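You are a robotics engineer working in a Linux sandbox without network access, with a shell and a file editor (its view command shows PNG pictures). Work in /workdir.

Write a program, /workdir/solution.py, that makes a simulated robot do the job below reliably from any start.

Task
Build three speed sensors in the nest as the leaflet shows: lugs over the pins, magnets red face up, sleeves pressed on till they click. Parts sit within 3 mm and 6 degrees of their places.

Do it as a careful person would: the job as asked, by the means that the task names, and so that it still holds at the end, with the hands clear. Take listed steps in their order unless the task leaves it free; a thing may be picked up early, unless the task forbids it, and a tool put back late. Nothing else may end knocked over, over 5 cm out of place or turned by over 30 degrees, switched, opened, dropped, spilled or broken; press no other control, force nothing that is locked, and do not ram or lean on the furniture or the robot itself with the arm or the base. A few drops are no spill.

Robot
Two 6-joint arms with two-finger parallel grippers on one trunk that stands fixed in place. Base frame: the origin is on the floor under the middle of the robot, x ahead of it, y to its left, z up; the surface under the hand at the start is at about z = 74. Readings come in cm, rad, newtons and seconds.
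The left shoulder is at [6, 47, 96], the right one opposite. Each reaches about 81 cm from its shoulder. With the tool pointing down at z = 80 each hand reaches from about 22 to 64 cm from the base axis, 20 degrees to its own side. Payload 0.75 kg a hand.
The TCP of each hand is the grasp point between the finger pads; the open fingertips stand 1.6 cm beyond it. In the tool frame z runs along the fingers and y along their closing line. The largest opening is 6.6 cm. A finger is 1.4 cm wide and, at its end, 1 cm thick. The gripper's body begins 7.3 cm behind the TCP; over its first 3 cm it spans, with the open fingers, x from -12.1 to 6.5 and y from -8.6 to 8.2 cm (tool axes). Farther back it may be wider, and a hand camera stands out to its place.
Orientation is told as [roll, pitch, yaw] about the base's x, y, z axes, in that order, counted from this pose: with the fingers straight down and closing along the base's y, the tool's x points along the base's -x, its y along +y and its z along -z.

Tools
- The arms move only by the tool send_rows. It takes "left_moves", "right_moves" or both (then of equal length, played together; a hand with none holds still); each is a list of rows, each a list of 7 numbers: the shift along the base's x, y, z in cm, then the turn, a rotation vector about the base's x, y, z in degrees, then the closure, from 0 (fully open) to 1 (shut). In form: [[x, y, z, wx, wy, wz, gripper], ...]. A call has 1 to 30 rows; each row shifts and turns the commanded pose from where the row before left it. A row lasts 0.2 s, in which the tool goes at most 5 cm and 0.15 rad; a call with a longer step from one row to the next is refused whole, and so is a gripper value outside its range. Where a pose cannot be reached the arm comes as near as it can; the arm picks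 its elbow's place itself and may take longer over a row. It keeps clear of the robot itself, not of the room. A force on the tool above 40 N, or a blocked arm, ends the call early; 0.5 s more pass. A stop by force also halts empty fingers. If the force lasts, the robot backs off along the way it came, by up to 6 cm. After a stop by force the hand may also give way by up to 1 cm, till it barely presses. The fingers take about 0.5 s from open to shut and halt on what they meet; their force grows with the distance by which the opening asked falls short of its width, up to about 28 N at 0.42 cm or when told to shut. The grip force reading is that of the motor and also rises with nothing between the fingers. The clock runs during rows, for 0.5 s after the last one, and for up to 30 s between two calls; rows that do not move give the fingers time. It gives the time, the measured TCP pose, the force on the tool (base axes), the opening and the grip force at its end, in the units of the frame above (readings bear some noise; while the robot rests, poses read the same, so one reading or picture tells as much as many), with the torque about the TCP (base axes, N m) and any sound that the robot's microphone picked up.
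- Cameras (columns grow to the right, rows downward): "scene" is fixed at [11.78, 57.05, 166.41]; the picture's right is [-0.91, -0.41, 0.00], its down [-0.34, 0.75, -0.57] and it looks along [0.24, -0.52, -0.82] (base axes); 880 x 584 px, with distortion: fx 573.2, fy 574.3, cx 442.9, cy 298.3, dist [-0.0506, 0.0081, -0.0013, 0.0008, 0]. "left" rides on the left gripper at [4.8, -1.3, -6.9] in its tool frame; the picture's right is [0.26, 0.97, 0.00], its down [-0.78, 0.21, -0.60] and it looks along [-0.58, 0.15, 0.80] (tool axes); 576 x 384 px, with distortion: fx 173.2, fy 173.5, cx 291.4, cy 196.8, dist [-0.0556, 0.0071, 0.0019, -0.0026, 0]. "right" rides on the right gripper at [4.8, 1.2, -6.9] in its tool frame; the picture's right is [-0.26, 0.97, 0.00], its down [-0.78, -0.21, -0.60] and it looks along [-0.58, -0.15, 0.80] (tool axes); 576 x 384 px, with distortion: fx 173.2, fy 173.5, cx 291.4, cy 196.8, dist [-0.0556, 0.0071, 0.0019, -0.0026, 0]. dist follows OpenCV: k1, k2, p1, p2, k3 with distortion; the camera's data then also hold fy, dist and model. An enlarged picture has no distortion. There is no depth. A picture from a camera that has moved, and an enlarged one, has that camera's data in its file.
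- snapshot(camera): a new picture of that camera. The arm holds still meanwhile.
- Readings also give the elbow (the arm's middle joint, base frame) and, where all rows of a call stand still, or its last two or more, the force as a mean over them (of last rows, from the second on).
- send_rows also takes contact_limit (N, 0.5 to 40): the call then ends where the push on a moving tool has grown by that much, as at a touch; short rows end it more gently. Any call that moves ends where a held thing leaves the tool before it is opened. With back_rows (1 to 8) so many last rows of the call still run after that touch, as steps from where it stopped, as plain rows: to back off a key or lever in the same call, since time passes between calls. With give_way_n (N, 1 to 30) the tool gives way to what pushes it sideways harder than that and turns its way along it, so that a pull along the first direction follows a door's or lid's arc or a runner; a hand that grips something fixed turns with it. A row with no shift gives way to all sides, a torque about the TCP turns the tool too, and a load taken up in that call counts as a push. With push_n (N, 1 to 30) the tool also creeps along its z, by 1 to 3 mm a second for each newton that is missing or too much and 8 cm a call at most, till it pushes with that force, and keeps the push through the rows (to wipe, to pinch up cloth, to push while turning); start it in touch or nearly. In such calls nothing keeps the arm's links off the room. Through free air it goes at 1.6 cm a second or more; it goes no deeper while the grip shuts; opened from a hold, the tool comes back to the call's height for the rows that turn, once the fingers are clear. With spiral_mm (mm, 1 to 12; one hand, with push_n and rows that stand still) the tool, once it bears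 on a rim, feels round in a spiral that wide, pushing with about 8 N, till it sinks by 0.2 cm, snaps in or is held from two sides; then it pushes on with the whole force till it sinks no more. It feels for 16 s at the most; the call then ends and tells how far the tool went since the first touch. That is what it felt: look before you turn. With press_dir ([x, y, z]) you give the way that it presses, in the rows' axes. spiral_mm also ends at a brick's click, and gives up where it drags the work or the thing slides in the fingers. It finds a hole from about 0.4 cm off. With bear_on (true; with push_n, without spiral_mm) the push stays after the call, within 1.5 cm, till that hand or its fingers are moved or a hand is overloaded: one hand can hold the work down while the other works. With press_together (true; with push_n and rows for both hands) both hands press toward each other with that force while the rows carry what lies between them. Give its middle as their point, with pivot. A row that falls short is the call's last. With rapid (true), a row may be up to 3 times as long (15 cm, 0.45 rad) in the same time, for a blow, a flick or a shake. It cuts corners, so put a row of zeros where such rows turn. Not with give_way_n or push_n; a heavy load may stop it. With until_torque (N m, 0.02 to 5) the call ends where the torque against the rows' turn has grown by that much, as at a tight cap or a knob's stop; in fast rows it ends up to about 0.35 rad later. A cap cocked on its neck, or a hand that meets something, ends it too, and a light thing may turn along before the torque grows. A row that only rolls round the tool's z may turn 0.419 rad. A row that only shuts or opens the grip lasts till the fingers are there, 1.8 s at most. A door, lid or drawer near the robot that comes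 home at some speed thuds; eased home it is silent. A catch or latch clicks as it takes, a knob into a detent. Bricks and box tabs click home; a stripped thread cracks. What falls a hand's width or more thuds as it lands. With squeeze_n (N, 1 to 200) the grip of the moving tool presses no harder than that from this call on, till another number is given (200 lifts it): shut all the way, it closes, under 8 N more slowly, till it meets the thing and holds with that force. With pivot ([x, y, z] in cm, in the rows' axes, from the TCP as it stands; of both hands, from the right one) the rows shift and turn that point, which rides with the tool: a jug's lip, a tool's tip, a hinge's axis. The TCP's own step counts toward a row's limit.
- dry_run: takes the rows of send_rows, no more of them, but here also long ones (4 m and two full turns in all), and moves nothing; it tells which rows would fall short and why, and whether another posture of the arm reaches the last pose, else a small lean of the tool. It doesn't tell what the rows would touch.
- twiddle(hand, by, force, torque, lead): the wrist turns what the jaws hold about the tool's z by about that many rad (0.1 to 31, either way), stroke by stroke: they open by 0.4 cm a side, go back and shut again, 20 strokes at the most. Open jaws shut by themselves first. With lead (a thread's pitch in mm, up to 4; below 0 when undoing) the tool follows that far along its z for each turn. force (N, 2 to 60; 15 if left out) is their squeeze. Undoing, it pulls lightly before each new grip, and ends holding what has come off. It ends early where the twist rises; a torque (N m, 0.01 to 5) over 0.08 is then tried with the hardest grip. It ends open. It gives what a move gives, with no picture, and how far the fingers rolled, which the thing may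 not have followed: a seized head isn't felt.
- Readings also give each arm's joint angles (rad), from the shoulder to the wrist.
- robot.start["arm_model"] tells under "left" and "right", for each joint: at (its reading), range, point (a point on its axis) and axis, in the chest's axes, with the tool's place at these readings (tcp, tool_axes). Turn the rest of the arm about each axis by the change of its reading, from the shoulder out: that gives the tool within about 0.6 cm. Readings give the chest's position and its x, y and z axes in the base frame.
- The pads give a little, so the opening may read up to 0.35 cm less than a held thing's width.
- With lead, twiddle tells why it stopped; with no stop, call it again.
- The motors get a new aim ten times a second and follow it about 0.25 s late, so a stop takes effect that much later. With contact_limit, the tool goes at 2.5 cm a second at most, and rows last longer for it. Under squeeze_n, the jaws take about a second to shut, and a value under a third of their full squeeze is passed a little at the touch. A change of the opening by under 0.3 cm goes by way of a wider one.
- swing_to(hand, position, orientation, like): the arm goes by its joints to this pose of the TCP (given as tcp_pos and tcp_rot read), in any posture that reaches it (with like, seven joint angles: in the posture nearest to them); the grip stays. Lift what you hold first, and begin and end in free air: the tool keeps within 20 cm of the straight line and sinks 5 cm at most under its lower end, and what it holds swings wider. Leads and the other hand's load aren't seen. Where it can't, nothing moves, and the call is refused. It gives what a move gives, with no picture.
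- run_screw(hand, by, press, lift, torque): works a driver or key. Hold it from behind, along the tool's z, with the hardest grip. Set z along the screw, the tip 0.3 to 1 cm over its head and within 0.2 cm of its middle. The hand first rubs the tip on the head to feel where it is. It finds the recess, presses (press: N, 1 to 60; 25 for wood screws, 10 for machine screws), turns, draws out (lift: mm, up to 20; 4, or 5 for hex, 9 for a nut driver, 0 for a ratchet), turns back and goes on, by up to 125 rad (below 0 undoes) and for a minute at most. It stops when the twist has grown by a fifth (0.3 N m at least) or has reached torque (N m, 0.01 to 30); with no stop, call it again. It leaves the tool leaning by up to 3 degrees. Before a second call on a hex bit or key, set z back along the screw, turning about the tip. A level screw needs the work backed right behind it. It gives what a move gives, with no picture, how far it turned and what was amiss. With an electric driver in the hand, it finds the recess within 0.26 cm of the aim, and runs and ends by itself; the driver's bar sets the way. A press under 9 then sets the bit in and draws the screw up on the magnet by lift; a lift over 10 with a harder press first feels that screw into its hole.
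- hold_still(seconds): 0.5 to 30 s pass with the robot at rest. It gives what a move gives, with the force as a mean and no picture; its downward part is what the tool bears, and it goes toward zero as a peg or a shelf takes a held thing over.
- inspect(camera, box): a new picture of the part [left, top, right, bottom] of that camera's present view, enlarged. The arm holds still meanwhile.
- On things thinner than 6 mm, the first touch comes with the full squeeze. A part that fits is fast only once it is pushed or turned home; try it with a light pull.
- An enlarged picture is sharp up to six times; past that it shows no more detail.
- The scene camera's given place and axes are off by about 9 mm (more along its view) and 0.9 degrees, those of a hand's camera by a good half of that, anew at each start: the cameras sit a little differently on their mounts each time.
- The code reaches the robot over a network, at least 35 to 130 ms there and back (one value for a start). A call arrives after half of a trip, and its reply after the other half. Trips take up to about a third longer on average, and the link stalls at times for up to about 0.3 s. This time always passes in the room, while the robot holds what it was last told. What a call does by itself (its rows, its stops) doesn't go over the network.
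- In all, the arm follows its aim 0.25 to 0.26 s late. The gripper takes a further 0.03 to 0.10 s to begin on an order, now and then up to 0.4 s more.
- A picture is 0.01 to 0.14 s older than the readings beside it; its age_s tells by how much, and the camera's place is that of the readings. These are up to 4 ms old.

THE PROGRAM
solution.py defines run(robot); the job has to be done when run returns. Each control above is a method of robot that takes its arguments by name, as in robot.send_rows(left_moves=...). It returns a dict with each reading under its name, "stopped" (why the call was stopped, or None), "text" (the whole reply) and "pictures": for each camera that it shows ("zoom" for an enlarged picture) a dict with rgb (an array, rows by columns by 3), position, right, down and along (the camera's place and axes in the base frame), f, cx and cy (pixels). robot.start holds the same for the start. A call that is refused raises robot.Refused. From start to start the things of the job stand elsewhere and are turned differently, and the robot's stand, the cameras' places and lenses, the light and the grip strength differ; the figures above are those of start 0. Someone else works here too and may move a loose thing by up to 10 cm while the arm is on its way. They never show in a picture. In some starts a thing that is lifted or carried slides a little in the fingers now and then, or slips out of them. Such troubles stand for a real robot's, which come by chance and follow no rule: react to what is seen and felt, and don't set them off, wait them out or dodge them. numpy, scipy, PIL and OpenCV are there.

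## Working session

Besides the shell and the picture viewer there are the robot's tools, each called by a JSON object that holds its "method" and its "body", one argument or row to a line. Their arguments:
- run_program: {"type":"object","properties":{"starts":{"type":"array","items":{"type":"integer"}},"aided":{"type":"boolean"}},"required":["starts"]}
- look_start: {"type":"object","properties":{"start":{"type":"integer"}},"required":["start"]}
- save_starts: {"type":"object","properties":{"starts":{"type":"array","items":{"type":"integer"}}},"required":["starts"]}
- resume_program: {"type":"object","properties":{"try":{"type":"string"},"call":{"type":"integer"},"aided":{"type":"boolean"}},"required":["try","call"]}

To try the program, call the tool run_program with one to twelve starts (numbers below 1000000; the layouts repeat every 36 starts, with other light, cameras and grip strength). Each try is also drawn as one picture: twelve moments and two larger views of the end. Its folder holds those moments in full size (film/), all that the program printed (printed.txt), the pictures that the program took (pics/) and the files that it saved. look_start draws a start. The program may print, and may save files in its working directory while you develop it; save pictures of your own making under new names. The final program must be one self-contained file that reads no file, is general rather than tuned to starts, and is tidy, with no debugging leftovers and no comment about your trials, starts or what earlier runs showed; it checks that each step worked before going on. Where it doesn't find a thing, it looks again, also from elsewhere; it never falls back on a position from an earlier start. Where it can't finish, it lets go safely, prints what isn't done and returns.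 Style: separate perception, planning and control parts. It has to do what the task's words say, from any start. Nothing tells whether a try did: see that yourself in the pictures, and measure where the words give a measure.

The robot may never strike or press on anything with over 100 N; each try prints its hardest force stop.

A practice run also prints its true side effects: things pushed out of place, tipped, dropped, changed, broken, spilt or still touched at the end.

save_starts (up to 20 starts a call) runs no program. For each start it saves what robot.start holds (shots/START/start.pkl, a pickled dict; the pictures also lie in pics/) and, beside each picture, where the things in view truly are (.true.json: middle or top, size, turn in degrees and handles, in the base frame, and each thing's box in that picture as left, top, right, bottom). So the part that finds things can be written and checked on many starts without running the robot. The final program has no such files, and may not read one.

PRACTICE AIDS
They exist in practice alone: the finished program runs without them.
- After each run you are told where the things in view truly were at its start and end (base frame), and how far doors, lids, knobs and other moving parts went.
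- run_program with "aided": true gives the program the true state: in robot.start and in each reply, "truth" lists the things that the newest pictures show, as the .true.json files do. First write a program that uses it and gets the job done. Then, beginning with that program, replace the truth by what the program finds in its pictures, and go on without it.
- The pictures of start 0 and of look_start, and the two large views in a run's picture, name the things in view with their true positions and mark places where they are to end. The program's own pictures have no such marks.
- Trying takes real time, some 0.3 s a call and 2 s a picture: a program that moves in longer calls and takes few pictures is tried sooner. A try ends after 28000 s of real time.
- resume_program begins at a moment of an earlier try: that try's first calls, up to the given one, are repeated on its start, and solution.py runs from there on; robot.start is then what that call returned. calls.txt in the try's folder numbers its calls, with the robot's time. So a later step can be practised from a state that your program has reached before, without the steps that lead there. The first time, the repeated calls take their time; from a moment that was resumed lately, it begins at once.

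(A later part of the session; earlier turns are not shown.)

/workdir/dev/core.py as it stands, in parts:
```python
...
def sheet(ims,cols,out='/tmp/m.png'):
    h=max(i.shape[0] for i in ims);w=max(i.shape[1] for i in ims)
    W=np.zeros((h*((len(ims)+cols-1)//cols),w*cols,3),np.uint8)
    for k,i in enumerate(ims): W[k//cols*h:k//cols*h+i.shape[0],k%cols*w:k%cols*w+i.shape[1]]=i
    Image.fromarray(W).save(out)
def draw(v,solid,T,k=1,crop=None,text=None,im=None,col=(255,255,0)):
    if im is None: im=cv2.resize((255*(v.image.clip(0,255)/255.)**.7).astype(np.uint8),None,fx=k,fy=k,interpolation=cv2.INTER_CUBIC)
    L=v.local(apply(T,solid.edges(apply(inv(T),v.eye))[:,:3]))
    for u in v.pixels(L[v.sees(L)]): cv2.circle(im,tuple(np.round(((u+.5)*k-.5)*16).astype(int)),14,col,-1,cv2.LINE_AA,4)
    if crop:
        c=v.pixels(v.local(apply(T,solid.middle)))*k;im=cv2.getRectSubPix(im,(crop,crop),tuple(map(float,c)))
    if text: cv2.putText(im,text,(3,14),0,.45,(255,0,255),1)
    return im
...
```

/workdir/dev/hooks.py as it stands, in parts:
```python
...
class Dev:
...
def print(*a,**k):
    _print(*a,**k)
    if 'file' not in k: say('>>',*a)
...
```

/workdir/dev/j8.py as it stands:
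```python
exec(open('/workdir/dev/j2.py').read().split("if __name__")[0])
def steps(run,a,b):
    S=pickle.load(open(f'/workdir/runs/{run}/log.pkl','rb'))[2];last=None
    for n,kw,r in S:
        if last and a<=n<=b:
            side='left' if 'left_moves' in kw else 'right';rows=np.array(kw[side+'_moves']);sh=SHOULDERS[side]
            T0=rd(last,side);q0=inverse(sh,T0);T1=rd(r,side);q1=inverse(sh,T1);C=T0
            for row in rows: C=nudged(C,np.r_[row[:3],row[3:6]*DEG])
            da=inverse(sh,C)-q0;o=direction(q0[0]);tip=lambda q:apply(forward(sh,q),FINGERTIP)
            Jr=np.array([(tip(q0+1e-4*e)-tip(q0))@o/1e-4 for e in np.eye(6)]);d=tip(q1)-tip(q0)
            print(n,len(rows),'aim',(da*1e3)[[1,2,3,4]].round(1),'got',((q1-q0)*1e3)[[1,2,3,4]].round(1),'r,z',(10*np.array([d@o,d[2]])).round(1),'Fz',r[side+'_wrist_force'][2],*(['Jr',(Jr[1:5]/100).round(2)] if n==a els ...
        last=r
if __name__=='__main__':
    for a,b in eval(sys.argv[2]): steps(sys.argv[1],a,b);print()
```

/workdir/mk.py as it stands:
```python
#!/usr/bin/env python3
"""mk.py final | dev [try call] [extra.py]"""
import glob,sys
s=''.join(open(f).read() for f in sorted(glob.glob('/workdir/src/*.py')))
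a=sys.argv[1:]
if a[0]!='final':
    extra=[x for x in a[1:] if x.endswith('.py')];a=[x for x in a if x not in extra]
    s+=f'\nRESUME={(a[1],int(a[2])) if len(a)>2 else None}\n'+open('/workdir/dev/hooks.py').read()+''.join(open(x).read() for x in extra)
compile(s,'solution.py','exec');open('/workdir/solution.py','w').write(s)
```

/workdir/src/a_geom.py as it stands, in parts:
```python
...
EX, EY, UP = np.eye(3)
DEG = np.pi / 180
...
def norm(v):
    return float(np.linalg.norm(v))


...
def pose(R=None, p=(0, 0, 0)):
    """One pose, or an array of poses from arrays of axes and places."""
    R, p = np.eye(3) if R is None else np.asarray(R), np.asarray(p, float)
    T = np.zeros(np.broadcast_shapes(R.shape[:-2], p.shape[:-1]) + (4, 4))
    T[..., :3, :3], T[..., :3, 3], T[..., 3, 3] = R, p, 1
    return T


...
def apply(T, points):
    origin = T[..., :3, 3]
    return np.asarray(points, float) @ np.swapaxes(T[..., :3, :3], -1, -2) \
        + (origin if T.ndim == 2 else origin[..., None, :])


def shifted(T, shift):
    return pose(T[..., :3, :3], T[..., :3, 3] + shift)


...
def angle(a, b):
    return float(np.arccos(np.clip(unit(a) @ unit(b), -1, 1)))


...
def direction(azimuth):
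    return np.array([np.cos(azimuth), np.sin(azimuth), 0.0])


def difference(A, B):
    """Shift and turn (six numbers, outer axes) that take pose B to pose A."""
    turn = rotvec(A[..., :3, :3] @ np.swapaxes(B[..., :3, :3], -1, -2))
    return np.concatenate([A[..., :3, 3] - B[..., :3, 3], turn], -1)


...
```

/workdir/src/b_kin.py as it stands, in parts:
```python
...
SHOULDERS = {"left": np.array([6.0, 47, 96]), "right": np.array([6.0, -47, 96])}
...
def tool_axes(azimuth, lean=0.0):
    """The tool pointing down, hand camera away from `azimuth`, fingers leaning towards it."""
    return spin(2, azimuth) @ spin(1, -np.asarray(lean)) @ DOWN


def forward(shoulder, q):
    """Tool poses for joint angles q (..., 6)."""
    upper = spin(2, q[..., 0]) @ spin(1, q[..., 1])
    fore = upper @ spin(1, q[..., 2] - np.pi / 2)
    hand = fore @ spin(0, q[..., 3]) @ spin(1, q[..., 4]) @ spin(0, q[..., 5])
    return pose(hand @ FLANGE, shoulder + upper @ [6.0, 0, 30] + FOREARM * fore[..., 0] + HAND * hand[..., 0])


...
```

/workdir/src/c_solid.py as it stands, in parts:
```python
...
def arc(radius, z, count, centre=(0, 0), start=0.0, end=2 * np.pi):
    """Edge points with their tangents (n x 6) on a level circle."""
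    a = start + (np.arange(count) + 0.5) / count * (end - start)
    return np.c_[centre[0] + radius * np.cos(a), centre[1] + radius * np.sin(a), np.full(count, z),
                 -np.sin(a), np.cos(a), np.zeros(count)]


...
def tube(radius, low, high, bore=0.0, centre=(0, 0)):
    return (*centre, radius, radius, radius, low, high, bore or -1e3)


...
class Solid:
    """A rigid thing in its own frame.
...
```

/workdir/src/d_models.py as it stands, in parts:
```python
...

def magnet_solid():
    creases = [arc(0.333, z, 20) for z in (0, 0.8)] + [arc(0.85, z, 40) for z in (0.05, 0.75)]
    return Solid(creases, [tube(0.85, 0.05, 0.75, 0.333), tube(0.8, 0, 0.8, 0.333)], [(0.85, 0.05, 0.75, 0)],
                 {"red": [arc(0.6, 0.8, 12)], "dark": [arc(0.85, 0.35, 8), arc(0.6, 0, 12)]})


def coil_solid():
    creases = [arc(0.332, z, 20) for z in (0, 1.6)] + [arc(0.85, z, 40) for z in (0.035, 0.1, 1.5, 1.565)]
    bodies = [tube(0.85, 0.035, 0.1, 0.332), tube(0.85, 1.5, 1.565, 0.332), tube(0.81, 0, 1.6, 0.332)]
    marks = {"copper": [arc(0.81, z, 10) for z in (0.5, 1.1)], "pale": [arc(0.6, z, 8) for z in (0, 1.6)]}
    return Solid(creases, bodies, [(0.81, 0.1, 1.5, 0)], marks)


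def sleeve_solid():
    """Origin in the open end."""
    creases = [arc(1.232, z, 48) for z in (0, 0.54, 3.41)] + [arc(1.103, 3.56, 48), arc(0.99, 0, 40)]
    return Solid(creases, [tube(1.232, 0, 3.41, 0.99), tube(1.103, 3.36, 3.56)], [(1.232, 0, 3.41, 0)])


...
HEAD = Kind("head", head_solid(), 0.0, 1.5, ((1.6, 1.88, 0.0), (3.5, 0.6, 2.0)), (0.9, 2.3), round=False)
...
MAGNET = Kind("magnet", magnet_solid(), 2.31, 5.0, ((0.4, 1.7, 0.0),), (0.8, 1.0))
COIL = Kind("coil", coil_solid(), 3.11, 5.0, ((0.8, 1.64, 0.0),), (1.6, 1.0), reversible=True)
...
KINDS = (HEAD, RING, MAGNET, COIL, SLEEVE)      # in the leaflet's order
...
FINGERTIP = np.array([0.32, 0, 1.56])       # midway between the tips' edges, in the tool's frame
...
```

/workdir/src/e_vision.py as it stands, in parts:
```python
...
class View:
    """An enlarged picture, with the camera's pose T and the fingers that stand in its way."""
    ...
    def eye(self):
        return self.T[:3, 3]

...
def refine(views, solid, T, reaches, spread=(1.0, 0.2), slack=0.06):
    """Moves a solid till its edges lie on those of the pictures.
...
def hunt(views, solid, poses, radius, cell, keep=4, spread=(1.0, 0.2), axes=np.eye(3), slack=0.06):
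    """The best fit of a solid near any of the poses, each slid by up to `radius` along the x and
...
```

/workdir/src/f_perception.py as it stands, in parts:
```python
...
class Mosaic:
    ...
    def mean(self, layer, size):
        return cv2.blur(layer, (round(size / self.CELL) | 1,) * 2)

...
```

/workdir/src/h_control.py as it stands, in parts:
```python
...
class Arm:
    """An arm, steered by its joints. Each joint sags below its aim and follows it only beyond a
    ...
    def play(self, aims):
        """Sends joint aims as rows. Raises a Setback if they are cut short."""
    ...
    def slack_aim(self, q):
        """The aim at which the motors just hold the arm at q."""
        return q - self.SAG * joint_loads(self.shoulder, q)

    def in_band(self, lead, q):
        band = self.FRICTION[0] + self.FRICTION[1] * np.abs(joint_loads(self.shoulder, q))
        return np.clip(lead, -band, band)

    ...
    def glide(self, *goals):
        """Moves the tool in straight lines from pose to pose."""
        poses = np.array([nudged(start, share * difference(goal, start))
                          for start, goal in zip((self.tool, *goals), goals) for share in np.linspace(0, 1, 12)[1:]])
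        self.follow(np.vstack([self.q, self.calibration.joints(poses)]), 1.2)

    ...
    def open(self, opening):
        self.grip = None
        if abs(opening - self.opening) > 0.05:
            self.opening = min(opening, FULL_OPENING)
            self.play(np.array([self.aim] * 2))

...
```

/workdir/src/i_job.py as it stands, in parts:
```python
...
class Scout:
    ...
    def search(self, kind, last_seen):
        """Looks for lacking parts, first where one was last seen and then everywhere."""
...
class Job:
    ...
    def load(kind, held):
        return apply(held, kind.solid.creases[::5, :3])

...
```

```bash
cd /workdir && python3 dev/j8.py 018_start0 "[(422,438)]"; python3 - <<'E'
exec(open('/workdir/dev/core.py').read())
V,F,S=pickle.load(open('/workdir/runs/018_start0/log.pkl','rb'))
print([(v['n'],v['call'],v['by']) for v in V if 410<v['call']<463])
for n,kw,r in S:
    if 423<n<439: print(n,r['right_width'],r['right_finger_force'],r['right_wrist_force'],r['right_tcp_pos'])
E
ls runs/018_start0/pics | sed -n '95,125p' | tr '\n' ' '
```

```text
422 2 aim [  7.2   1.5  -4.1 -10.6] got [  6.7  -0.2  -5.7 -12.3] r,z [ 1.7 -3.2] Fz 4.2 Jr [-0.16 -0.3  -0.04 -0.21]
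423 2 aim [ 4.3  0.8 -1.3 -3.3] got [ 3.6  1.2 -1.4 -4.5] r,z [ 0.1 -2.3] Fz 4.2
424 2 aim [ 4.9  0.8 -1.5 -3.7] got [ 4.1  1.2 -1.7 -4.5] r,z [-0.  -2.6] Fz 3.8
425 2 aim [ 6.7  0.9 -2.2 -5.4] got [ 4.2  2.1 -3.7 -7.9] r,z [ 0.4 -2.7] Fz 6.8
426 2 aim [ 7.4  0.9 -3.  -7. ] got [ 0.8  3.8 -8.9 -7.8] r,z [ 0.7 -0.7] Fz 9.6
427 5 aim [ 6.8 13.5 63.2 11.7] got [ 3.9  0.1 42.7  2.2] r,z [-3.4 -6.1] Fz 8.0
428 3 aim [-31.7 -22.3 -23.7  -5.7] got [ 0.3  0.1 -0.  -0.6] r,z [-0.  -0.2] Fz -0.8
429 2 aim [30.8  0.9 -4.9 -7.9] got [ -0.7   9.  -15.4 -14.3] r,z [ 1.  -0.9] Fz 7.2
430 2 aim [ 5.5  3.9 -2.2 -5. ] got [ 0.  -0.  -0.1  0.5] r,z [-0.1  0. ] Fz 8.7
431 4 aim [ 4.1 18.4 56.4  8.8] got [-0.5 -0.7 41.  -0.3] r,z [-1.8 -2.8] Fz 9.1
432 3 aim [-35.1 -24.6 -21.5  -8.1] got [ 2.5 -8.2  5.6  8.9] r,z [0.1 0.5] Fz -1.4
433 2 aim [30.7  0.9 -4.7 -8.2] got [ 1.3  1.6 -6.5 -9.8] r,z [ 1.5 -0.5] Fz 6.1
434 2 aim [ 5.6  4.3 -2.  -5.3] got [ 0.6  2.5 -9.2 -4.4] r,z [ 0.5 -0.3] Fz 9.5
435 4 aim [ 8.4  5.6 58.1 19. ] got [-0.4  2.6 35.4 -1.9] r,z [-2.1 -3.3] Fz 9.0
436 3 aim [-35.4 -20.6 -24.3 -10.4] got [-0.3 -0.1 13.1 17.6] r,z [-3.3 -1.1] Fz 6.7
437 2 aim [26.  -2.1 -3.2 -5.1] got [ 0.2 -0.8 -7.1 -4.4] r,z [1.8 0.8] Fz 12.5
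438 8 aim [-129.9  -35.7   40.6  120.8] got [ 1.  -2.2 -1.3 -2.9] r,z [1.2 0.2] Fz 2.1

[(111, 414, 'in_hand'), (112, 416, 'find_station'), (113, 417, 'in_hand'), (114, 442, 'look'), (115, 446, 'look'), (116, 448, 'look'), (117, 450, 'look'), (118, 452, 'look'), (119, 454, 'look'), (120, 456, 'look'), (121, 458, 'look'), (122, 460, 'look'), (123, 462, 'look')]
424 2.54 17.7 [0.8, 1.2, 3.8] [40.64, 1.34, 80.67]
425 2.54 17.2 [-0.7, 1.3, 6.8] [40.68, 1.36, 80.4]
426 2.55 18.1 [1.9, 6.9, 9.6] [40.77, 1.38, 80.32]
427 2.54 17.9 [5.3, 4.5, 8.0] [40.41, 1.22, 79.75]
428 2.54 17.7 [-1.4, -3.5, -0.8] [40.43, 1.21, 79.73]
429 2.54 18.1 [2.2, 4.5, 7.2] [40.5, 1.27, 79.63]
430 2.54 17.4 [-1.3, -1.4, 8.7] [40.5, 1.26, 79.63]
431 2.6 18.1 [6.0, 3.3, 9.1] [40.27, 1.2, 79.38]
432 2.54 17.9 [-5.8, -12.7, -1.4] [40.26, 1.22, 79.43]
433 2.54 17.6 [0.9, 3.3, 6.1] [40.34, 1.34, 79.37]
434 2.54 18.5 [-4.0, -6.3, 9.5] [40.37, 1.37, 79.33]
435 2.55 17.7 [4.5, 2.4, 9.0] [40.14, 1.27, 79.03]
436 1.47 14.5 [-12.9, -13.3, 6.7] [39.43, 1.3, 78.93]
437 0.16 6.3 [-9.2, -11.3, 12.5] [39.31, 1.55, 79.0]
438 0.0 22.1 [3.5, 6.1, 2.1] [39.34, 1.66, 79.02]
126_zoom.json 126_zoom.png 130_zoom.json 130_zoom.png 132_zoom.json 132_zoom.png 135_zoom.json 135_zoom.png 137_zoom.json 137_zoom.png 139_zoom.json 139_zoom.png 141_zoom.json 141_zoom.png 143_zoom.json 143_zoom.png 146_zoom.json 146_zoom.png 148_zoom.json 148_zoom.png 150_zoom.json 150_zoom.png 152_zoom.json 152_zoom.png 154_zoom.json 154_zoom.png 157_zoom.json 157_zoom.png 159_zoom.json 159_zoom.png 161_zoom.json 
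```

```bash
cd /workdir && cat > dev/h1.py <<'E'
exec(open('/workdir/dev/core.py').read())
KN={k.name:k for k in KINDS}
class Run:
    def __init__(s,run):
        s.run=run;s.V,s.F,s.S=pickle.load(open(f'/workdir/runs/{run}/log.pkl','rb'));s.P=[p for p in sorted(glob.glob(f'/workdir/runs/{run}/pics/*_zoom.png'),key=lambda p:int(p.split('/')[-1].split('_')[0]))]
        s.by={v['n']:v for v in s.V}
    def view(s,n):
        d=s.by[n];v=View(dict(rgb=np.array(Image.open(s.P[n-1]).convert('RGB'))*d['gains'],f=d['f'],cx=d['c'][0],cy=d['c'][1]),d['T'],d['fingers'],d['target']);v.d=d;return v
if __name__=='__main__':
    ims=[]
    for run in sys.argv[2:]:
        R=Run(run);seen=None
        for i,f in enumerate(R.F):
            if f['tag']=='held' and f['solid']==sys.argv[1] and (seen is None or f['call']>seen+12):
                seen=f['call'];v=R.view(f['views'][0]);ims.append(draw(v,KN[f['solid']].solid,f['T'],1,300,f"{run[9:]} #{i} e{f['edges']:.2f} {(difference(f['T'],f['T0'])[3:]/DEG).round()}"))
    sheet(ims[:15],5)
E
python3 dev/h1.py coil 018_start5 018_start12 018_start2
```

```text
(no output)
```

View /tmp/m.png

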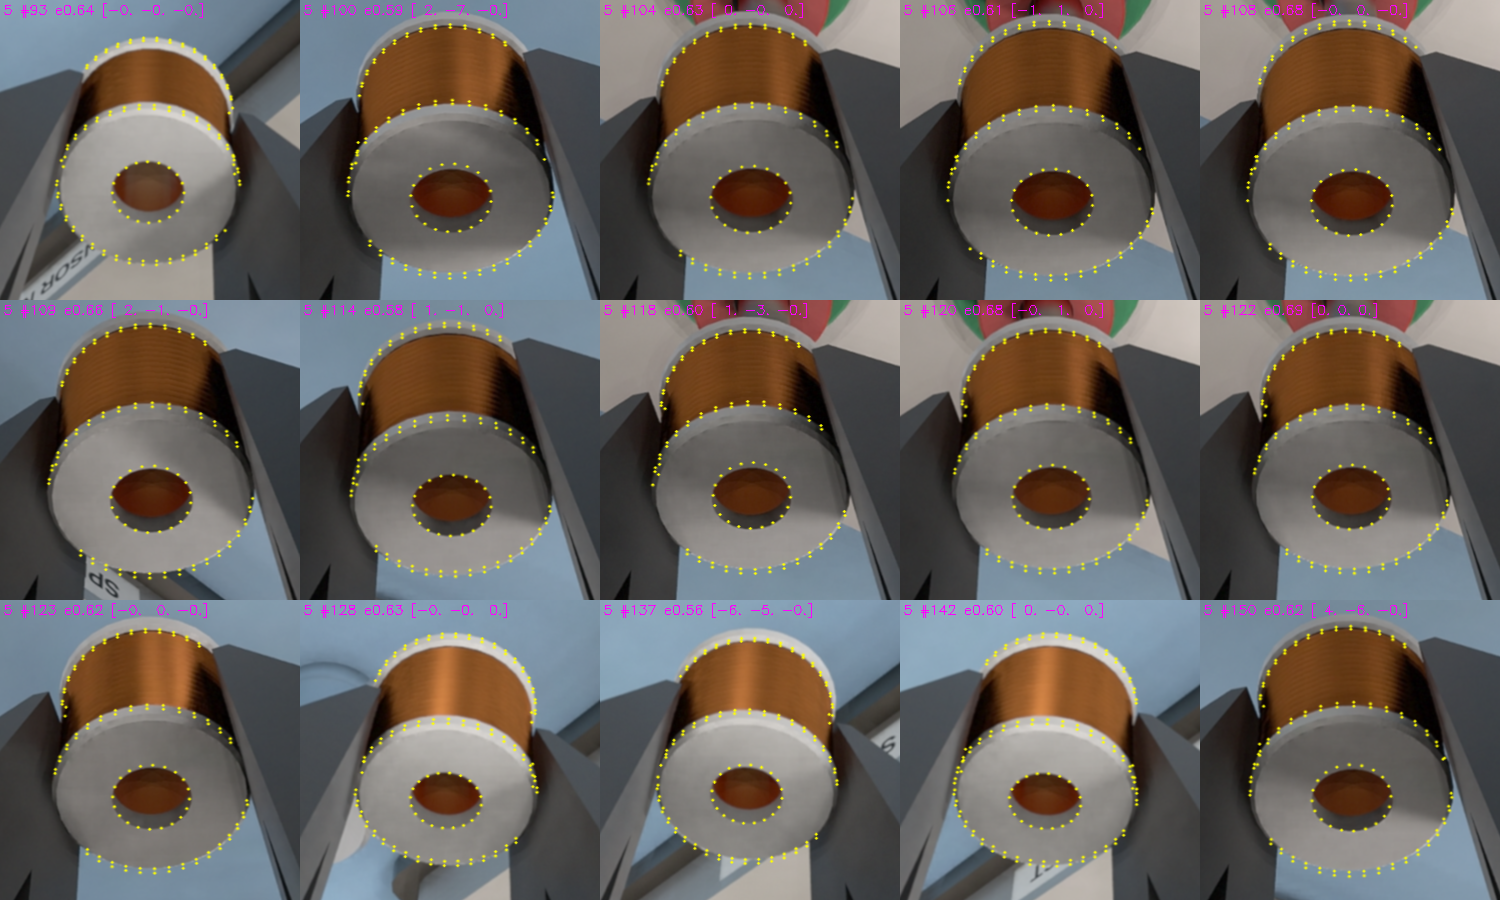

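```bash
cd /workdir && python3 - <<'E'
exec(open('/workdir/dev/h1.py').read().split("if __name__")[0])
R=Run('018_start5');ims=[]
for i in(93,128):
    f=R.F[i];v=R.view(f['views'][0]);im=draw(v,COIL.solid,f['T'],2.6,700);ims.append(im)
sheet(ims,2)
E
```

```text
(no output)
```

View /tmp/m.png

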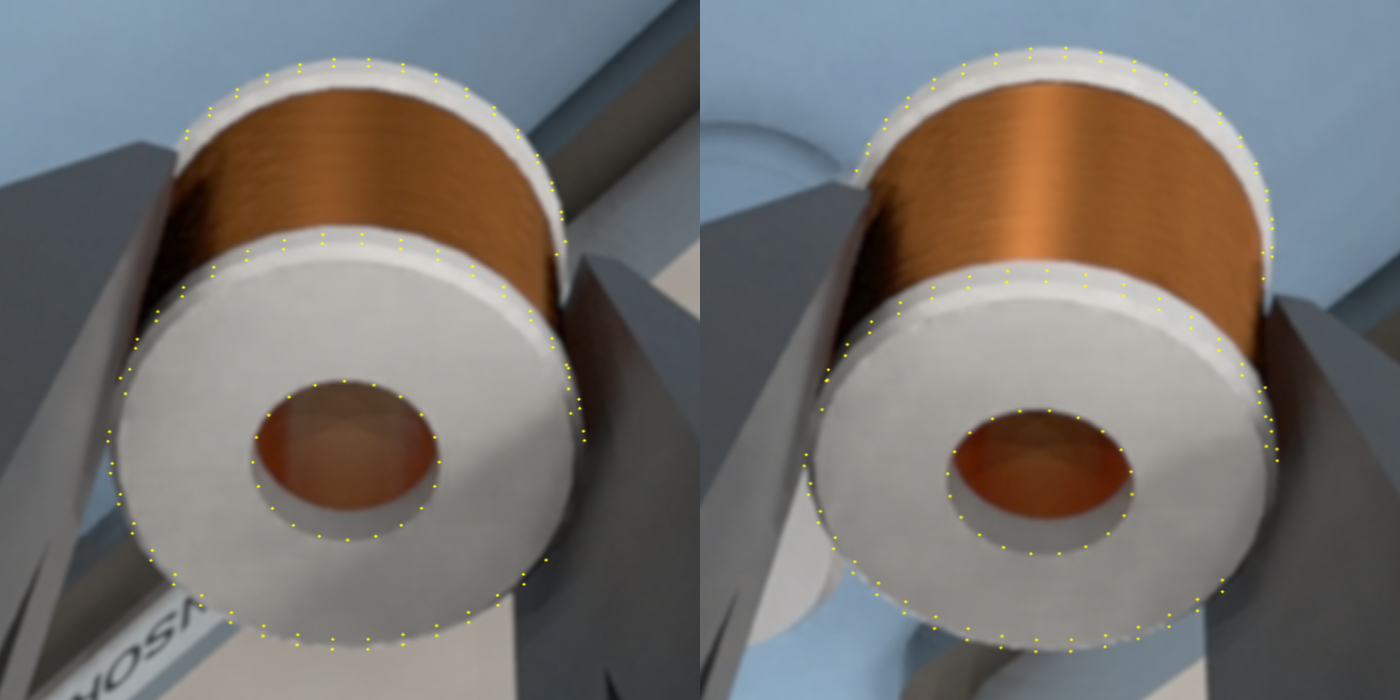

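```bash
cd /workdir && export OMP_NUM_THREADS=1 && cat > dev/h2.py <<'E'
exec(open('/workdir/dev/h1.py').read().split("if __name__")[0])
def firsts(name,runs):
    out=[]
    for run in runs:
        R=Run(run);closes=[]
        for i,f in enumerate(R.F):
            if f['tag']=='held' and f['solid']==name and R.F[i-1]['tag']=='confirm': out.append((run,i,R.view(f['views'][0]),f))
    return out
RUNS=['018_start%d'%s for s in(0,2,5,6,12,15)]
def coil(t,rc,c,R=.85,b=.332):
    creases=[arc(b,z,20) for z in(0,t,1.6-t,1.6)]+[arc(R,z,40) for z in(c,1.6-c)]+[arc(R,z,40) for z in(t,1.6-t)]*1+[arc(rc,z,40) for z in(t,1.6-t)]
    bodies=[tube(R,c,t,b),tube(R,1.6-t,1.6-c,b),tube(rc,0,1.6,b)]
    return Solid(creases,bodies,[(rc,t,1.6-t,0)],{k:[v] for k,v in COIL.solid.marks.items()})
if __name__=='__main__':
    D=firsts('coil',RUNS);print(len(D))
    def score(s,show=False):
        F=[hunt([v],s,[f['T0']],.3,.07,1,(.3,.12),v.T[:3,:3]) for _,_,v,f in D]
        t=np.array([angle(x.T[:3,2],f['T0'][:3,2])/DEG for x,(_,_,v,f) in zip(F,D)])
        if show: print(t.round(1),np.round([x.edges for x in F],2))
        return round(np.mean([x.edges for x in F]),3),round(np.median(t),2),round(t.max(),1)
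    print(score(COIL.solid,1))
    for t in(.13,.15,.17):
        for rc in(.79,.81): print(t,rc,[score(coil(t,rc,c)) for c in(.03,.05)])
E
python3 dev/h2.py
```

```text
10
[0.3 2.2 1.2 1.5 0.4 3.4 2.5 2.  2.5 1.3] [0.64 0.48 0.58 0.57 0.6  0.56 0.7  0.48 0.55 0.68]
(np.float64(0.584), np.float64(1.78), np.float64(3.4))
0.13 0.79 [(np.float64(0.603), np.float64(0.96), np.float64(2.2)), (np.float64(0.55), np.float64(1.09), np.float64(2.6))]
0.13 0.81 [(np.float64(0.557), np.float64(0.79), np.float64(1.9)), (np.float64(0.535), np.float64(1.45), np.float64(2.6))]
0.15 0.79 [(np.float64(0.709), np.float64(0.59), np.float64(1.7)), (np.float64(0.678), np.float64(0.61), np.float64(1.7))]
0.15 0.81 [(np.float64(0.649), np.float64(0.5), np.float64(2.0)), (np.float64(0.591), np.float64(1.11), np.float64(2.6))]
0.17 0.79 [(np.float64(0.723), np.float64(0.34), np.float64(1.5)), (np.float64(0.72), np.float64(0.41), np.float64(1.4))]
0.17 0.81 [(np.float64(0.681), np.float64(0.44), np.float64(1.3)), (np.float64(0.652), np.float64(0.47), np.float64(1.8))]
```

```bash
cd /workdir && export OMP_NUM_THREADS=1 && cat > dev/h3.py <<'E'
exec(open('/workdir/dev/h2.py').read().split("if __name__=='__main__':\n    D")[0])
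def score(D,s,show=False):
    F=[hunt([v],s,[f['T0']],.3,.07,1,(.3,.12),v.T[:3,:3]) for _,_,v,f in D]
    t=np.array([angle(x.T[:3,2],f['T0'][:3,2])/DEG for x,(_,_,v,f) in zip(F,D)])
    if show: print(t.round(1),np.round([x.edges for x in F],2),[x.count for x in F])
    return '%.3f %.2f %.1f'%(np.mean([x.edges for x in F]),np.median(t),t.max())
if __name__=='__main__':
  D=firsts('coil',RUNS)
  for t in(.16,.18):
    for rc in(.76,.78): print(t,rc,[score(D,coil(t,rc,c)) for c in(.02,.04)])
  for R in(.84,.86): print(R,[score(D,coil(.16,.78,.04,R,b)) for b in(.325,.335,.345)])
  for name in('head','ring','magnet','sleeve'):
    D=firsts(name,RUNS);print(name,score(D,KN[name].solid,1))
E
python3 dev/h3.py
```

```text
0.16 0.76 ['0.666 0.45 1.4', '0.713 0.36 1.4']
0.16 0.78 ['0.699 0.53 1.5', '0.735 0.34 1.5']
0.18 0.76 ['0.565 1.13 2.1', '0.680 0.97 2.0']
0.18 0.78 ['0.591 1.09 1.7', '0.719 0.45 1.5']
0.84 ['0.691 0.54 1.7', '0.731 0.51 1.7', '0.676 0.44 1.7']
0.86 ['0.632 0.38 1.2', '0.710 0.35 1.2', '0.725 0.39 1.4']
[0.2 0.8 0.5 0.7 3.1 1.  0.5 0.5 3.8 0.5 0.8 0.3 0.  1.2 1.4 0.8 0.6 0.6 1.6 0.4 2.1] [0.8  0.86 0.85 0.78 0.82 0.8  0.9  0.86 0.86 0.91 0.93 0.84 0.84 0.93 0.84 0.83 0.88 0.82 0.75 0.49 0.85] [149, 180, 192, 161, 185, 186, 174, 183, 170, 173, 171, 192, 134, 172, 195, 158, 169, 200, 48, 221, 179]
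head 0.830 0.65 3.8
[0.2 0.6 0.3 0.3 0.3 1.1 0.3 0.1 0.5 0.5 0.3 0.1 0.2 1.1 0.3 0.2] [0.87 0.84 0.91 0.84 0.74 0.91 0.83 0.76 0.71 0.83 0.73 0.89 0.76 0.86 0.77 0.73] [164, 165, 156, 167, 156, 162, 175, 177, 157, 162, 169, 165, 173, 169, 176, 176]
ring 0.811 0.31 1.1
[1.  1.6 1.8 1.  1.9 1.3 2.3 2.3 1.9 4.5 0.8] [0.97 0.88 0.94 0.87 0.9  0.94 0.87 0.75 0.92 0.54 0.97] [68, 68, 64, 68, 69, 67, 67, 67, 65, 70, 73]
magnet 0.868 1.78 4.5
[0.2 1.  0.1 0.7 0.2 0.2] [0.85 0.74 0.81 0.81 0.83 0.83] [169, 183, 176, 175, 175, 168]
sleeve 0.812 0.21 1.0
```

```bash
cd /workdir && export OMP_NUM_THREADS=1 && python3 - <<'E'
exec(open('/workdir/dev/h2.py').read().split("if __name__=='__main__':\n    D")[0])
D=firsts('magnet',RUNS);ims=[draw(v,MAGNET.solid,f['T'],1.7,470,f'{r} {i}') for r,i,v,f in (D[k] for k in(0,4,7,9))]
D=firsts('head',RUNS);ims+=[draw(v,HEAD.solid,f['T'],1.1,470,f'{r} {i}') for r,i,v,f in (D[k] for k in(18,19))]
sheet(ims,3)
E
```

```text
(no output)
```

View /tmp/m.png

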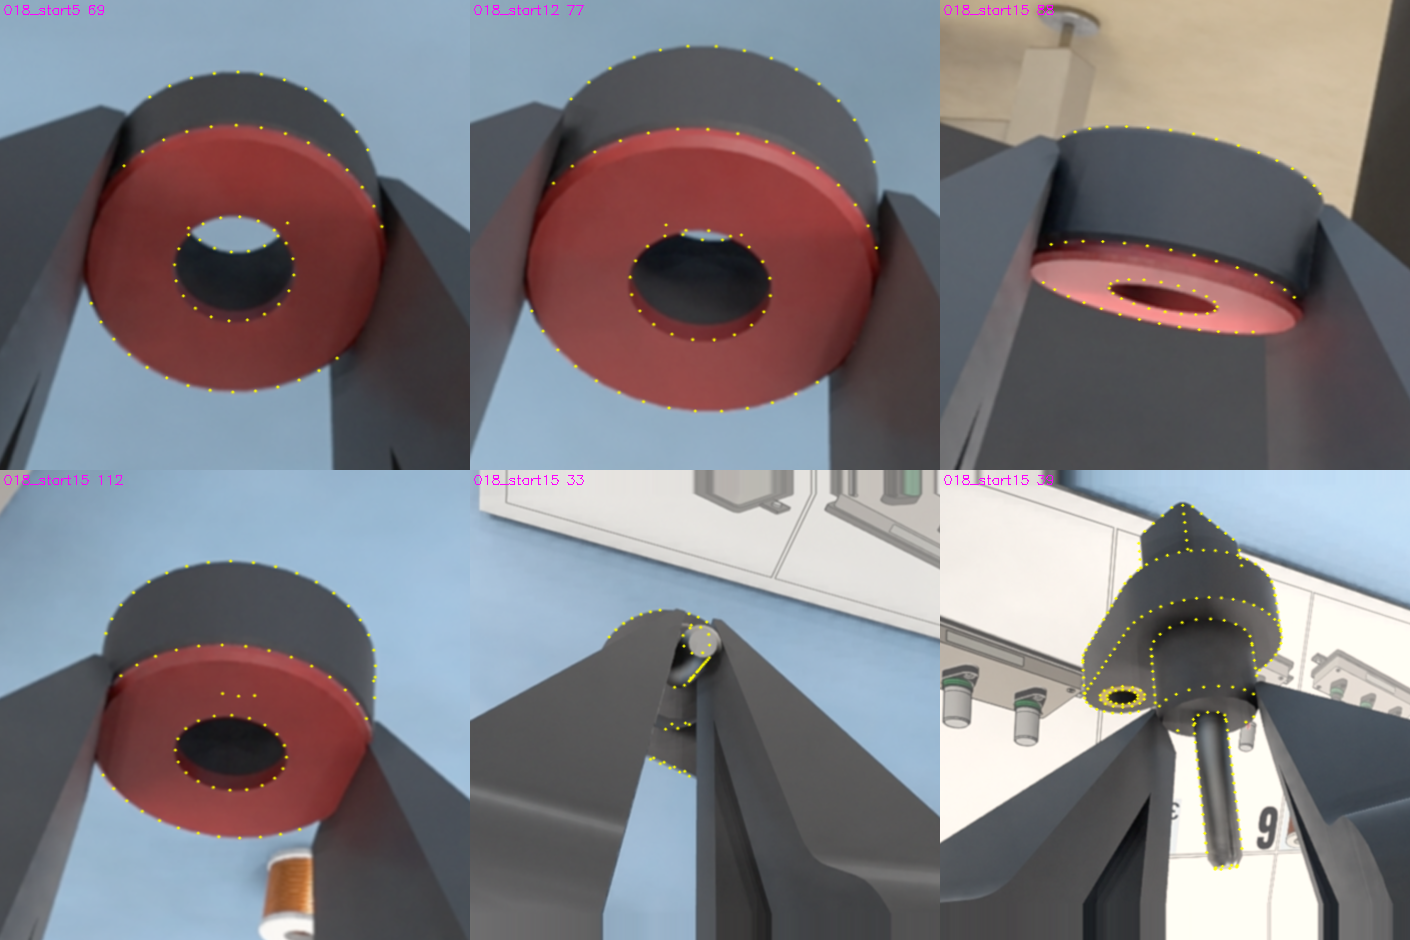

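```bash
cd /workdir && export OMP_NUM_THREADS=1 && cat > dev/h4.py <<'E'
exec(open('/workdir/dev/h2.py').read().split("if __name__=='__main__':\n    D")[0])
exec('def score'+open('/workdir/dev/h3.py').read().split("def score")[1].split("if __name__")[0])
def magnet(t,c,R=.85,b=.333,rim=1,face=1):
    creases=[arc(b,z,20) for z in(0,.8-t,.8)]+[arc(R,z,40) for z in(c,.8-t)]+[arc(R,.8-c,40)]*rim+[arc(R-c,z,40) for z in(0,.8)]*face
    return Solid(creases,[tube(R,c,.8-c,b),tube(R-c,0,.8,b)],[(R,c,.8-c,0)],{k:[v] for k,v in MAGNET.solid.marks.items()})
D=firsts('magnet',RUNS)
for t in(.06,.08,.1):
    for c in(.03,.05): print(t,c,[score(D,magnet(t,c,rim=r,face=f)) for r,f in((1,1),(0,1),(1,0))])
E
python3 dev/h4.py
```

```text
0.06 0.03 ['0.589 0.81 12.3', '0.636 0.94 12.3', '0.633 1.45 10.1']
0.06 0.05 ['0.699 0.93 5.7', '0.736 0.79 13.7', '0.768 1.58 6.0']
0.08 0.03 ['0.655 0.51 12.9', '0.682 0.30 12.5', '0.661 0.87 13.2']
0.08 0.05 ['0.651 0.63 4.4', '0.722 0.68 13.2', '0.640 1.03 4.4']
0.1 0.03 ['0.699 0.54 12.3', '0.771 0.51 12.2', '0.633 1.02 12.3']
0.1 0.05 ['0.623 0.73 13.2', '0.640 0.66 13.2', '0.599 1.42 4.0']
```

```bash
cd /workdir && export OMP_NUM_THREADS=1 && sed -i '/^for t in/,$d' dev/h4.py && cat >> dev/h4.py <<'E'
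for t in(.09,.1,.11):
    print(t,[score(D,magnet(t,c,rim=0)) for c in(.025,.035,.045)])
print(score(D,magnet(.1,.035,rim=0),1))
for R in(.84,.86): print(R,[score(D,magnet(.1,.035,R,b,rim=0)) for b in(.325,.335,.345)])
E
python3 dev/h4.py; grep -n "held magnet" runs/018_start15/log.txt | cut -c1-150
```

```text
0.09 ['0.712 0.41 12.3', '0.714 0.29 12.6', '0.697 0.44 12.9']
0.1 ['0.780 0.66 12.2', '0.738 0.38 12.4', '0.645 0.53 13.0']
0.11 ['0.767 0.98 11.8', '0.740 0.32 12.5', '0.698 0.49 13.0']
[ 0.2  0.2  0.8  0.1  1.2  0.3  0.4  0.2  0.4 12.4  0.4] [0.62 0.76 0.83 0.62 0.68 0.7  0.81 0.79 0.81 0.8  0.69] [130, 134, 115, 134, 133, 128, 113, 106, 118, 132, 137]
0.738 0.38 12.4
0.84 ['0.710 0.26 12.6', '0.726 0.28 12.7', '0.678 0.39 12.4']
0.86 ['0.653 1.00 12.0', '0.720 0.76 12.1', '0.699 0.67 12.2']
202:[616 1087s]   #80 held magnet e0.87 c0.98 n67 moved [-0.01  0.03  0.05] [-1.5   1.74  0.02]
205:[620 1097s]   #82 held magnet e0.90 c0.73 n67 moved [ 0.02 -0.02 -0.02] [ 0.04 -0.01 -0.  ]
221:[659 1150s]   #88 held magnet e0.79 c0.65 n63 moved [-0.05 -0.07 -0.01] [-1.47  3.4   0.06]
224:[663 1162s]   #90 held magnet e0.70 c0.54 n66 moved [ 0.23  0.12 -0.2 ] [10.19  8.12 -0.21]
227:[666 1165s]   #92 held magnet e0.58 c0.78 n57 moved [-0.03 -0.39  0.  ] [-3.17  0.81  0.03]
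259:[730 1272s]   #106 held magnet e0.92 c1.00 n65 moved [0.23 0.11 0.01] [-1.65 -0.99 -0.01]
262:[732 1275s]   #107 held magnet e0.94 c1.00 n65 moved [ 0.   -0.   -0.01] [ 0.03  0.01 -0.  ]
281:[778 1352s]   #112 held magnet e0.96 c1.00 n71 moved [ 0.06 -0.06  0.14] [-14.14  -2.77  -0.17]
283:[780 1355s]   #113 held magnet e0.93 c1.00 n73 moved [-0.01  0.01  0.01] [-0.04  0.02 -0.  ]
293:[802 1393s]   #116 held magnet e0.97 c0.93 n73 moved [-0.11 -0.16  0.18] [ 0.63 -0.48  0.  ]
296:[805 1396s]   #118 held magnet e0.99 c0.94 n73 moved [ 0.   -0.   -0.01] [-0.01  0.02  0.  ]
```

```bash
cd /workdir && export OMP_NUM_THREADS=1 && python3 - <<'E'
import re
p='src/d_models.py';s=open(p).read()
a=s.index('def magnet_solid');b=s.index('def sleeve_solid')
s=s[:a]+'''def magnet_solid():
    """The red face is on top."""
    creases = [arc(0.333, z, 20) for z in (0, 0.705, 0.8)] + [arc(0.85, z, 40) for z in (0.033, 0.705)]
    creases += [arc(0.817, z, 40) for z in (0, 0.8)]
    return Solid(creases, [tube(0.85, 0.033, 0.767, 0.333), tube(0.817, 0, 0.8, 0.333)], [(0.85, 0.033, 0.767, 0)],
                 {"red": [arc(0.6, 0.8, 12)], "dark": [arc(0.85, 0.35, 8), arc(0.6, 0, 12)]})


def coil_solid():
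    creases = [arc(0.335, z, 20) for z in (0, 0.16, 1.44, 1.6)] + [arc(0.785, z, 40) for z in (0.16, 1.44)]
    creases += [arc(0.85, z, 40) for z in (0.04, 0.16, 1.44, 1.56)]
    bodies = [tube(0.85, 0.04, 0.16, 0.335), tube(0.85, 1.44, 1.56, 0.335), tube(0.785, 0, 1.6, 0.335)]
    marks = {"copper": [arc(0.785, z, 10) for z in (0.5, 1.1)], "pale": [arc(0.6, z, 8) for z in (0, 1.6)]}
    return Solid(creases, bodies, [(0.785, 0.16, 1.44, 0)], marks)


'''+s[b:]
open(p,'w').write(s)
E
cat > dev/h5.py <<'E'
exec(open('/workdir/dev/h1.py').read().split("if __name__")[0])
RUNS=['018_start%d'%s for s in(0,2,5,6,12,15)];out={}
for run in RUNS:
    R=Run(run)
    for f in R.F:
        if f['solid'] in('magnet','coil') and f['tag'] in('identify','confirm','top') and f['edges']*f['colour']>.35:
            s=KN[f['solid']].solid
            if f['tag']=='top': s=copy.copy(s);s.bodies=np.vstack([s.bodies,f['bodies'][2 if f['solid']=='magnet' else 3:]])
            g=refine([R.view(n) for n in f['views']],s,f['T'],(4,3,2.5,2),(.3,.1))
            out.setdefault((f['solid'],f['tag']),[]).append((f['edges'],g.edges,norm(apply(g.T,s.middle)-apply(f['T'],s.middle)),min(angle(f['T'][:3,2],UP),angle(f['T'][:3,2],-UP))/DEG,min(angle(g.T[:3,2],UP),angle(g.T[:3,2],-UP))/DEG))
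for k,v in out.items(): v=np.array(v);print(k,len(v),'median',np.median(v,0).round(2),'min',v[:,:2].min(0).round(2))
E
python3 dev/h5.py
```

```text
('magnet', 'identify') 35 median [0.93 0.8  0.05 0.74 0.43] min [0.35 0.22]
('coil', 'identify') 22 median [0.77 0.74 0.05 0.87 0.28] min [0.6  0.51]
('magnet', 'confirm') 22 median [0.94 0.76 0.04 0.56 0.4 ] min [0.84 0.66]
('magnet', 'top') 12 median [0.93 0.69 0.03 0.23 0.35] min [0.82 0.61]
('coil', 'confirm') 20 median [0.81 0.73 0.07 1.57 0.18] min [0.65 0.65]
('coil', 'top') 6 median [0.68 0.73 0.02 0.23 0.37] min [0.66 0.72]
```

```bash
cd /workdir && cat > dev/j9.py <<'E'
import re,sys,glob,numpy as np
rows={};fin=[]
for f in sorted(sum([glob.glob(f'/workdir/runs/{a}_start*/log.txt') for a in sys.argv[1:]],[])):
    for l in open(f):
        if 'lined:' in l:
            end=[float(x) for x in re.search(r'rt \[(.*?)\]',l).group(1).split()]
            tr=[[float(x) for x in m.split()] for m in re.findall(r'\[([^\]]*)\]',l.split('Fz')[1])]+[end];fin.append(end)
            for k in range(len(tr)-1): rows.setdefault(min(k,4),[]).append((tr[k][0],tr[k+1][0],tr[k-1][0] if k else 0,tr[k][1],tr[k+1][1]))
for k,v in rows.items():
    v=np.array(v);ok=np.abs(v[:,0])<2.95;v=v[ok];g=.45+.4*np.clip((np.abs(v[:,0])-.8)/1.2,0,1);big=np.abs(v[:,0])>1.2
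    sl=lambda m:(v[m,1]@v[m,0])/(v[m,0]@v[m,0])
    print(k,len(v),'mean %.2f sd %.2f -> %.2f'%(v[:,0].mean(),v[:,0].std(),v[:,1].std()),'small slope %.2f big slope %.2f (gain %.2f)'%(sl(~big),sl(big),g[big].mean()),'tang sd %.2f slope %.2f'%(v[:,3].std(),v[:,4]@v[:,3]/(v[:,3]@v[:,3])))
fin=np.array(fin);print(len(fin),fin.mean(0),fin.std(0),np.mean(np.hypot(*fin.T)>1))
E
python3 dev/j9.py 018; grep -h "heard" runs/018*/log.txt | cut -c1-140 | sort -k4 | awk '{$1="";$2="";print}' | sort | uniq -c; grep -h -B3 -A3 "snap" runs/018_start12/log.txt | cut -c1-170
```

```text
0 194 mean -0.35 sd 1.10 -> 1.26 small slope 0.72 big slope 0.18 (gain 0.75) tang sd 0.86 slope -0.00
1 190 mean -0.24 sd 1.14 -> 1.13 small slope 0.64 big slope -0.12 (gain 0.75) tang sd 0.55 slope 0.21
2 181 mean -0.14 sd 1.05 -> 1.07 small slope 0.66 big slope 0.12 (gain 0.74) tang sd 0.44 slope 0.26
3 168 mean 0.01 sd 0.88 -> 1.09 small slope 0.88 big slope -0.02 (gain 0.74) tang sd 0.38 slope 0.13
4 124 mean 0.10 sd 0.94 -> 0.89 small slope 0.70 big slope 0.02 (gain 0.80) tang sd 0.37 slope -0.09
195 [0.21179487 0.04871795] [1.29127818 0.4270782 ] 0.40512820512820513
      6   !! None ['heard: snap']
[771 1196s]   #118 fit_station head e0.72 c0.85 n162 moved [-0.1  -0.03 -0.04] [-0.05 -0.    0.34]
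[772 1196s]   #119 held sleeve e0.82 c1.00 n176 moved [-0. -0. -0.] [-0.06  0.09  0.  ]
[779 1204s]   lined: left -0.01 rt [-0.1 -0.3] turn [ 0.1  0.1 -0.5] Fz 4.5 [-1.3  3.1] [-0.8 -1.3] [-0.3 -0.9] [0.2 0.4] [ 0.2 -0.9]
[788 1213s]    !! None ['heard: snap']
[790 1214s]   bear 7 [ 46.44 -10.24  79.66] [11.1, 10.9, 16.6]
[790 1214s]   lowered: left 0.23 rt [1. 0.] turn [ 0.4 -0.2 -0.4] Fz 16.6 [-0.1 -0.3] z81.04 z80.65 z80.26 z79.82 z79.34 z79.08 z78.61 z78.28 z78.10
[791 1215s]   bear 4 [ 46.44 -10.24  79.66] [5.0, 5.0, 12.0]
--
[818 1250s]   #126 fit_station head e0.78 c0.94 n156 moved [-0.12 -0.02 -0.01] [0.08 0.02 0.57]
[819 1250s]   #127 held sleeve e0.85 c1.00 n175 moved [-0. -0.  0.] [-0.  0.  0.]
[826 1258s]   lined: left -0.19 rt [-0.7  0.4] turn [ 0.1  0.3 -0.1] Fz 3.6 [-0.8 -0.8] [-0.5 -0.6] [ 0.1 -0.4] [0.4 0.5] [0.6 0.1]
[835 1267s]    !! None ['heard: snap']
[836 1268s]   bear 7 [46.47 -2.59 79.93] [12.3, 13.0, 11.5]
[836 1268s]   lowered: left 0.28 rt [0.5 0.2] turn [ 0.4  0.  -0.1] Fz 11.5 [-0.7  0.4] z80.96 z80.46 z80.12 z79.78 z79.46 z78.88 z78.66 z78.28
[837 1269s]   bear 4 [46.45 -2.61 79.93] [7.1, 6.9, 8.1]
--
[870 1313s]   #133 fit_station head e0.88 c0.64 n136 moved [-0.1   0.01  0.07] [0.13 0.06 0.33]
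[871 1313s]   #134 held sleeve e0.82 c1.00 n168 moved [ 0.  0. -0.] [-0.01  0.04 -0.  ]
[878 1322s]   lined: left 0.10 rt [ 0.4 -0.1] turn [ 0.  -0.1 -0.1] Fz 3.6 [-0.3  0.9] [-0.2 -0. ] [0.  0.2] [ 0.2 -0.6] [0.1 0.1]
[888 1332s]    !! None ['heard: snap']
[888 1332s]   bear 7 [46.49  5.03 80.11] [8.4, 9.9, 10.4]
[888 1332s]   lowered: left 0.29 rt [0.3 0.5] turn [0.3 0.  0. ] Fz 10.4 [ 0.4 -0.1] [0.2 0.2] z80.97 z80.35 z80.05 z79.51 z79.09 z78.83 z78.38
[889 1332s]   bear 4 [46.44  4.92 80.08] [4.6, 4.5, 9.5]
```

```bash
cd /workdir && cat > dev/x5.py <<'E'

def run(robot):
    Dev.log=open('log.txt','w');out=[];rng=np.random.default_rng(1)
    arm=Arm(robot,'right');other=Arm(robot,'left')
    other.glide(pose(tool_axes(0.0),[31,30,102]))
    for k in range(18):
        place,az,lean=[([46,-6,89],.7,0),([38,-30,89],.7,0),([44,-2,89],-.3,.45)][k%3]
        T=pose(tool_axes(az,lean),place)
        arm.glide(shifted(T,4*UP));arm.glide(shifted(T,1.5*UP),T)
        def do(tag,aims,want):
            q0=arm.q;arm.play(np.array(aims));out.append((k%3,tag,q0,want,arm.q))
        a=arm.slack_aim(arm.q);a[1]=arm.aim[1];do('slack',[a],0*a)
        for j in range(4):
            need=rng.choice([-1,1])*rng.uniform(.002,.008);w=need*np.eye(6)[4];a=arm.slack_aim(arm.q);a[1]=arm.aim[1];band=arm.in_band(99*w,arm.q)
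            st=['kick','hold'][(k//3)%2]
            do(st,[a+band+1.6*w,a+w] if st=='kick' else [a+band+w,a+band+w,a+w],w)
        for j in range(3):
            w=.005*np.eye(6)[1];a=arm.slack_aim(arm.q);a[1]=arm.aim[1]
            do('shoulder',[a+.7*w,a+w],w)
    pickle.dump(out,open('x5.pkl','wb'))
E
./mk.py dev dev/x5.py
cat > dev/x5a.py <<'E'
exec(open('/workdir/dev/core.py').read())
sh=SHOULDERS['right'];tip=lambda q:apply(forward(sh,q),FINGERTIP)
for run in sys.argv[1:]:
  O=pickle.load(open(f'/workdir/runs/{run}/x5.pkl','rb'))
  for p in range(3):
    for name in sorted({o[1] for o in O}):
        R=[o for o in O if o[0]==p and o[1]==name]
        e=np.array([o[4]-o[2]-o[3] for o in R])*1e3
        d=np.array([[(tip(o[4])-tip(o[2]+o[3]))@x for x in(direction(o[2][0]),UP)] for o in R])*10
        x=''
        if name in('kick','hold'):
            w=np.array([o[3][4] for o in R])*1e3;x='+%.1f -%.1f'%(e[w>0,4].mean(),e[w<0,4].mean())
        print(p,name.ljust(8),'mean',e.mean(0)[1:5].round(1),'sd',e.std(0)[1:5].round(1),'r,z',d.mean(0).round(1),d.std(0).round(2),x)
E
```

```text
(no output)
```

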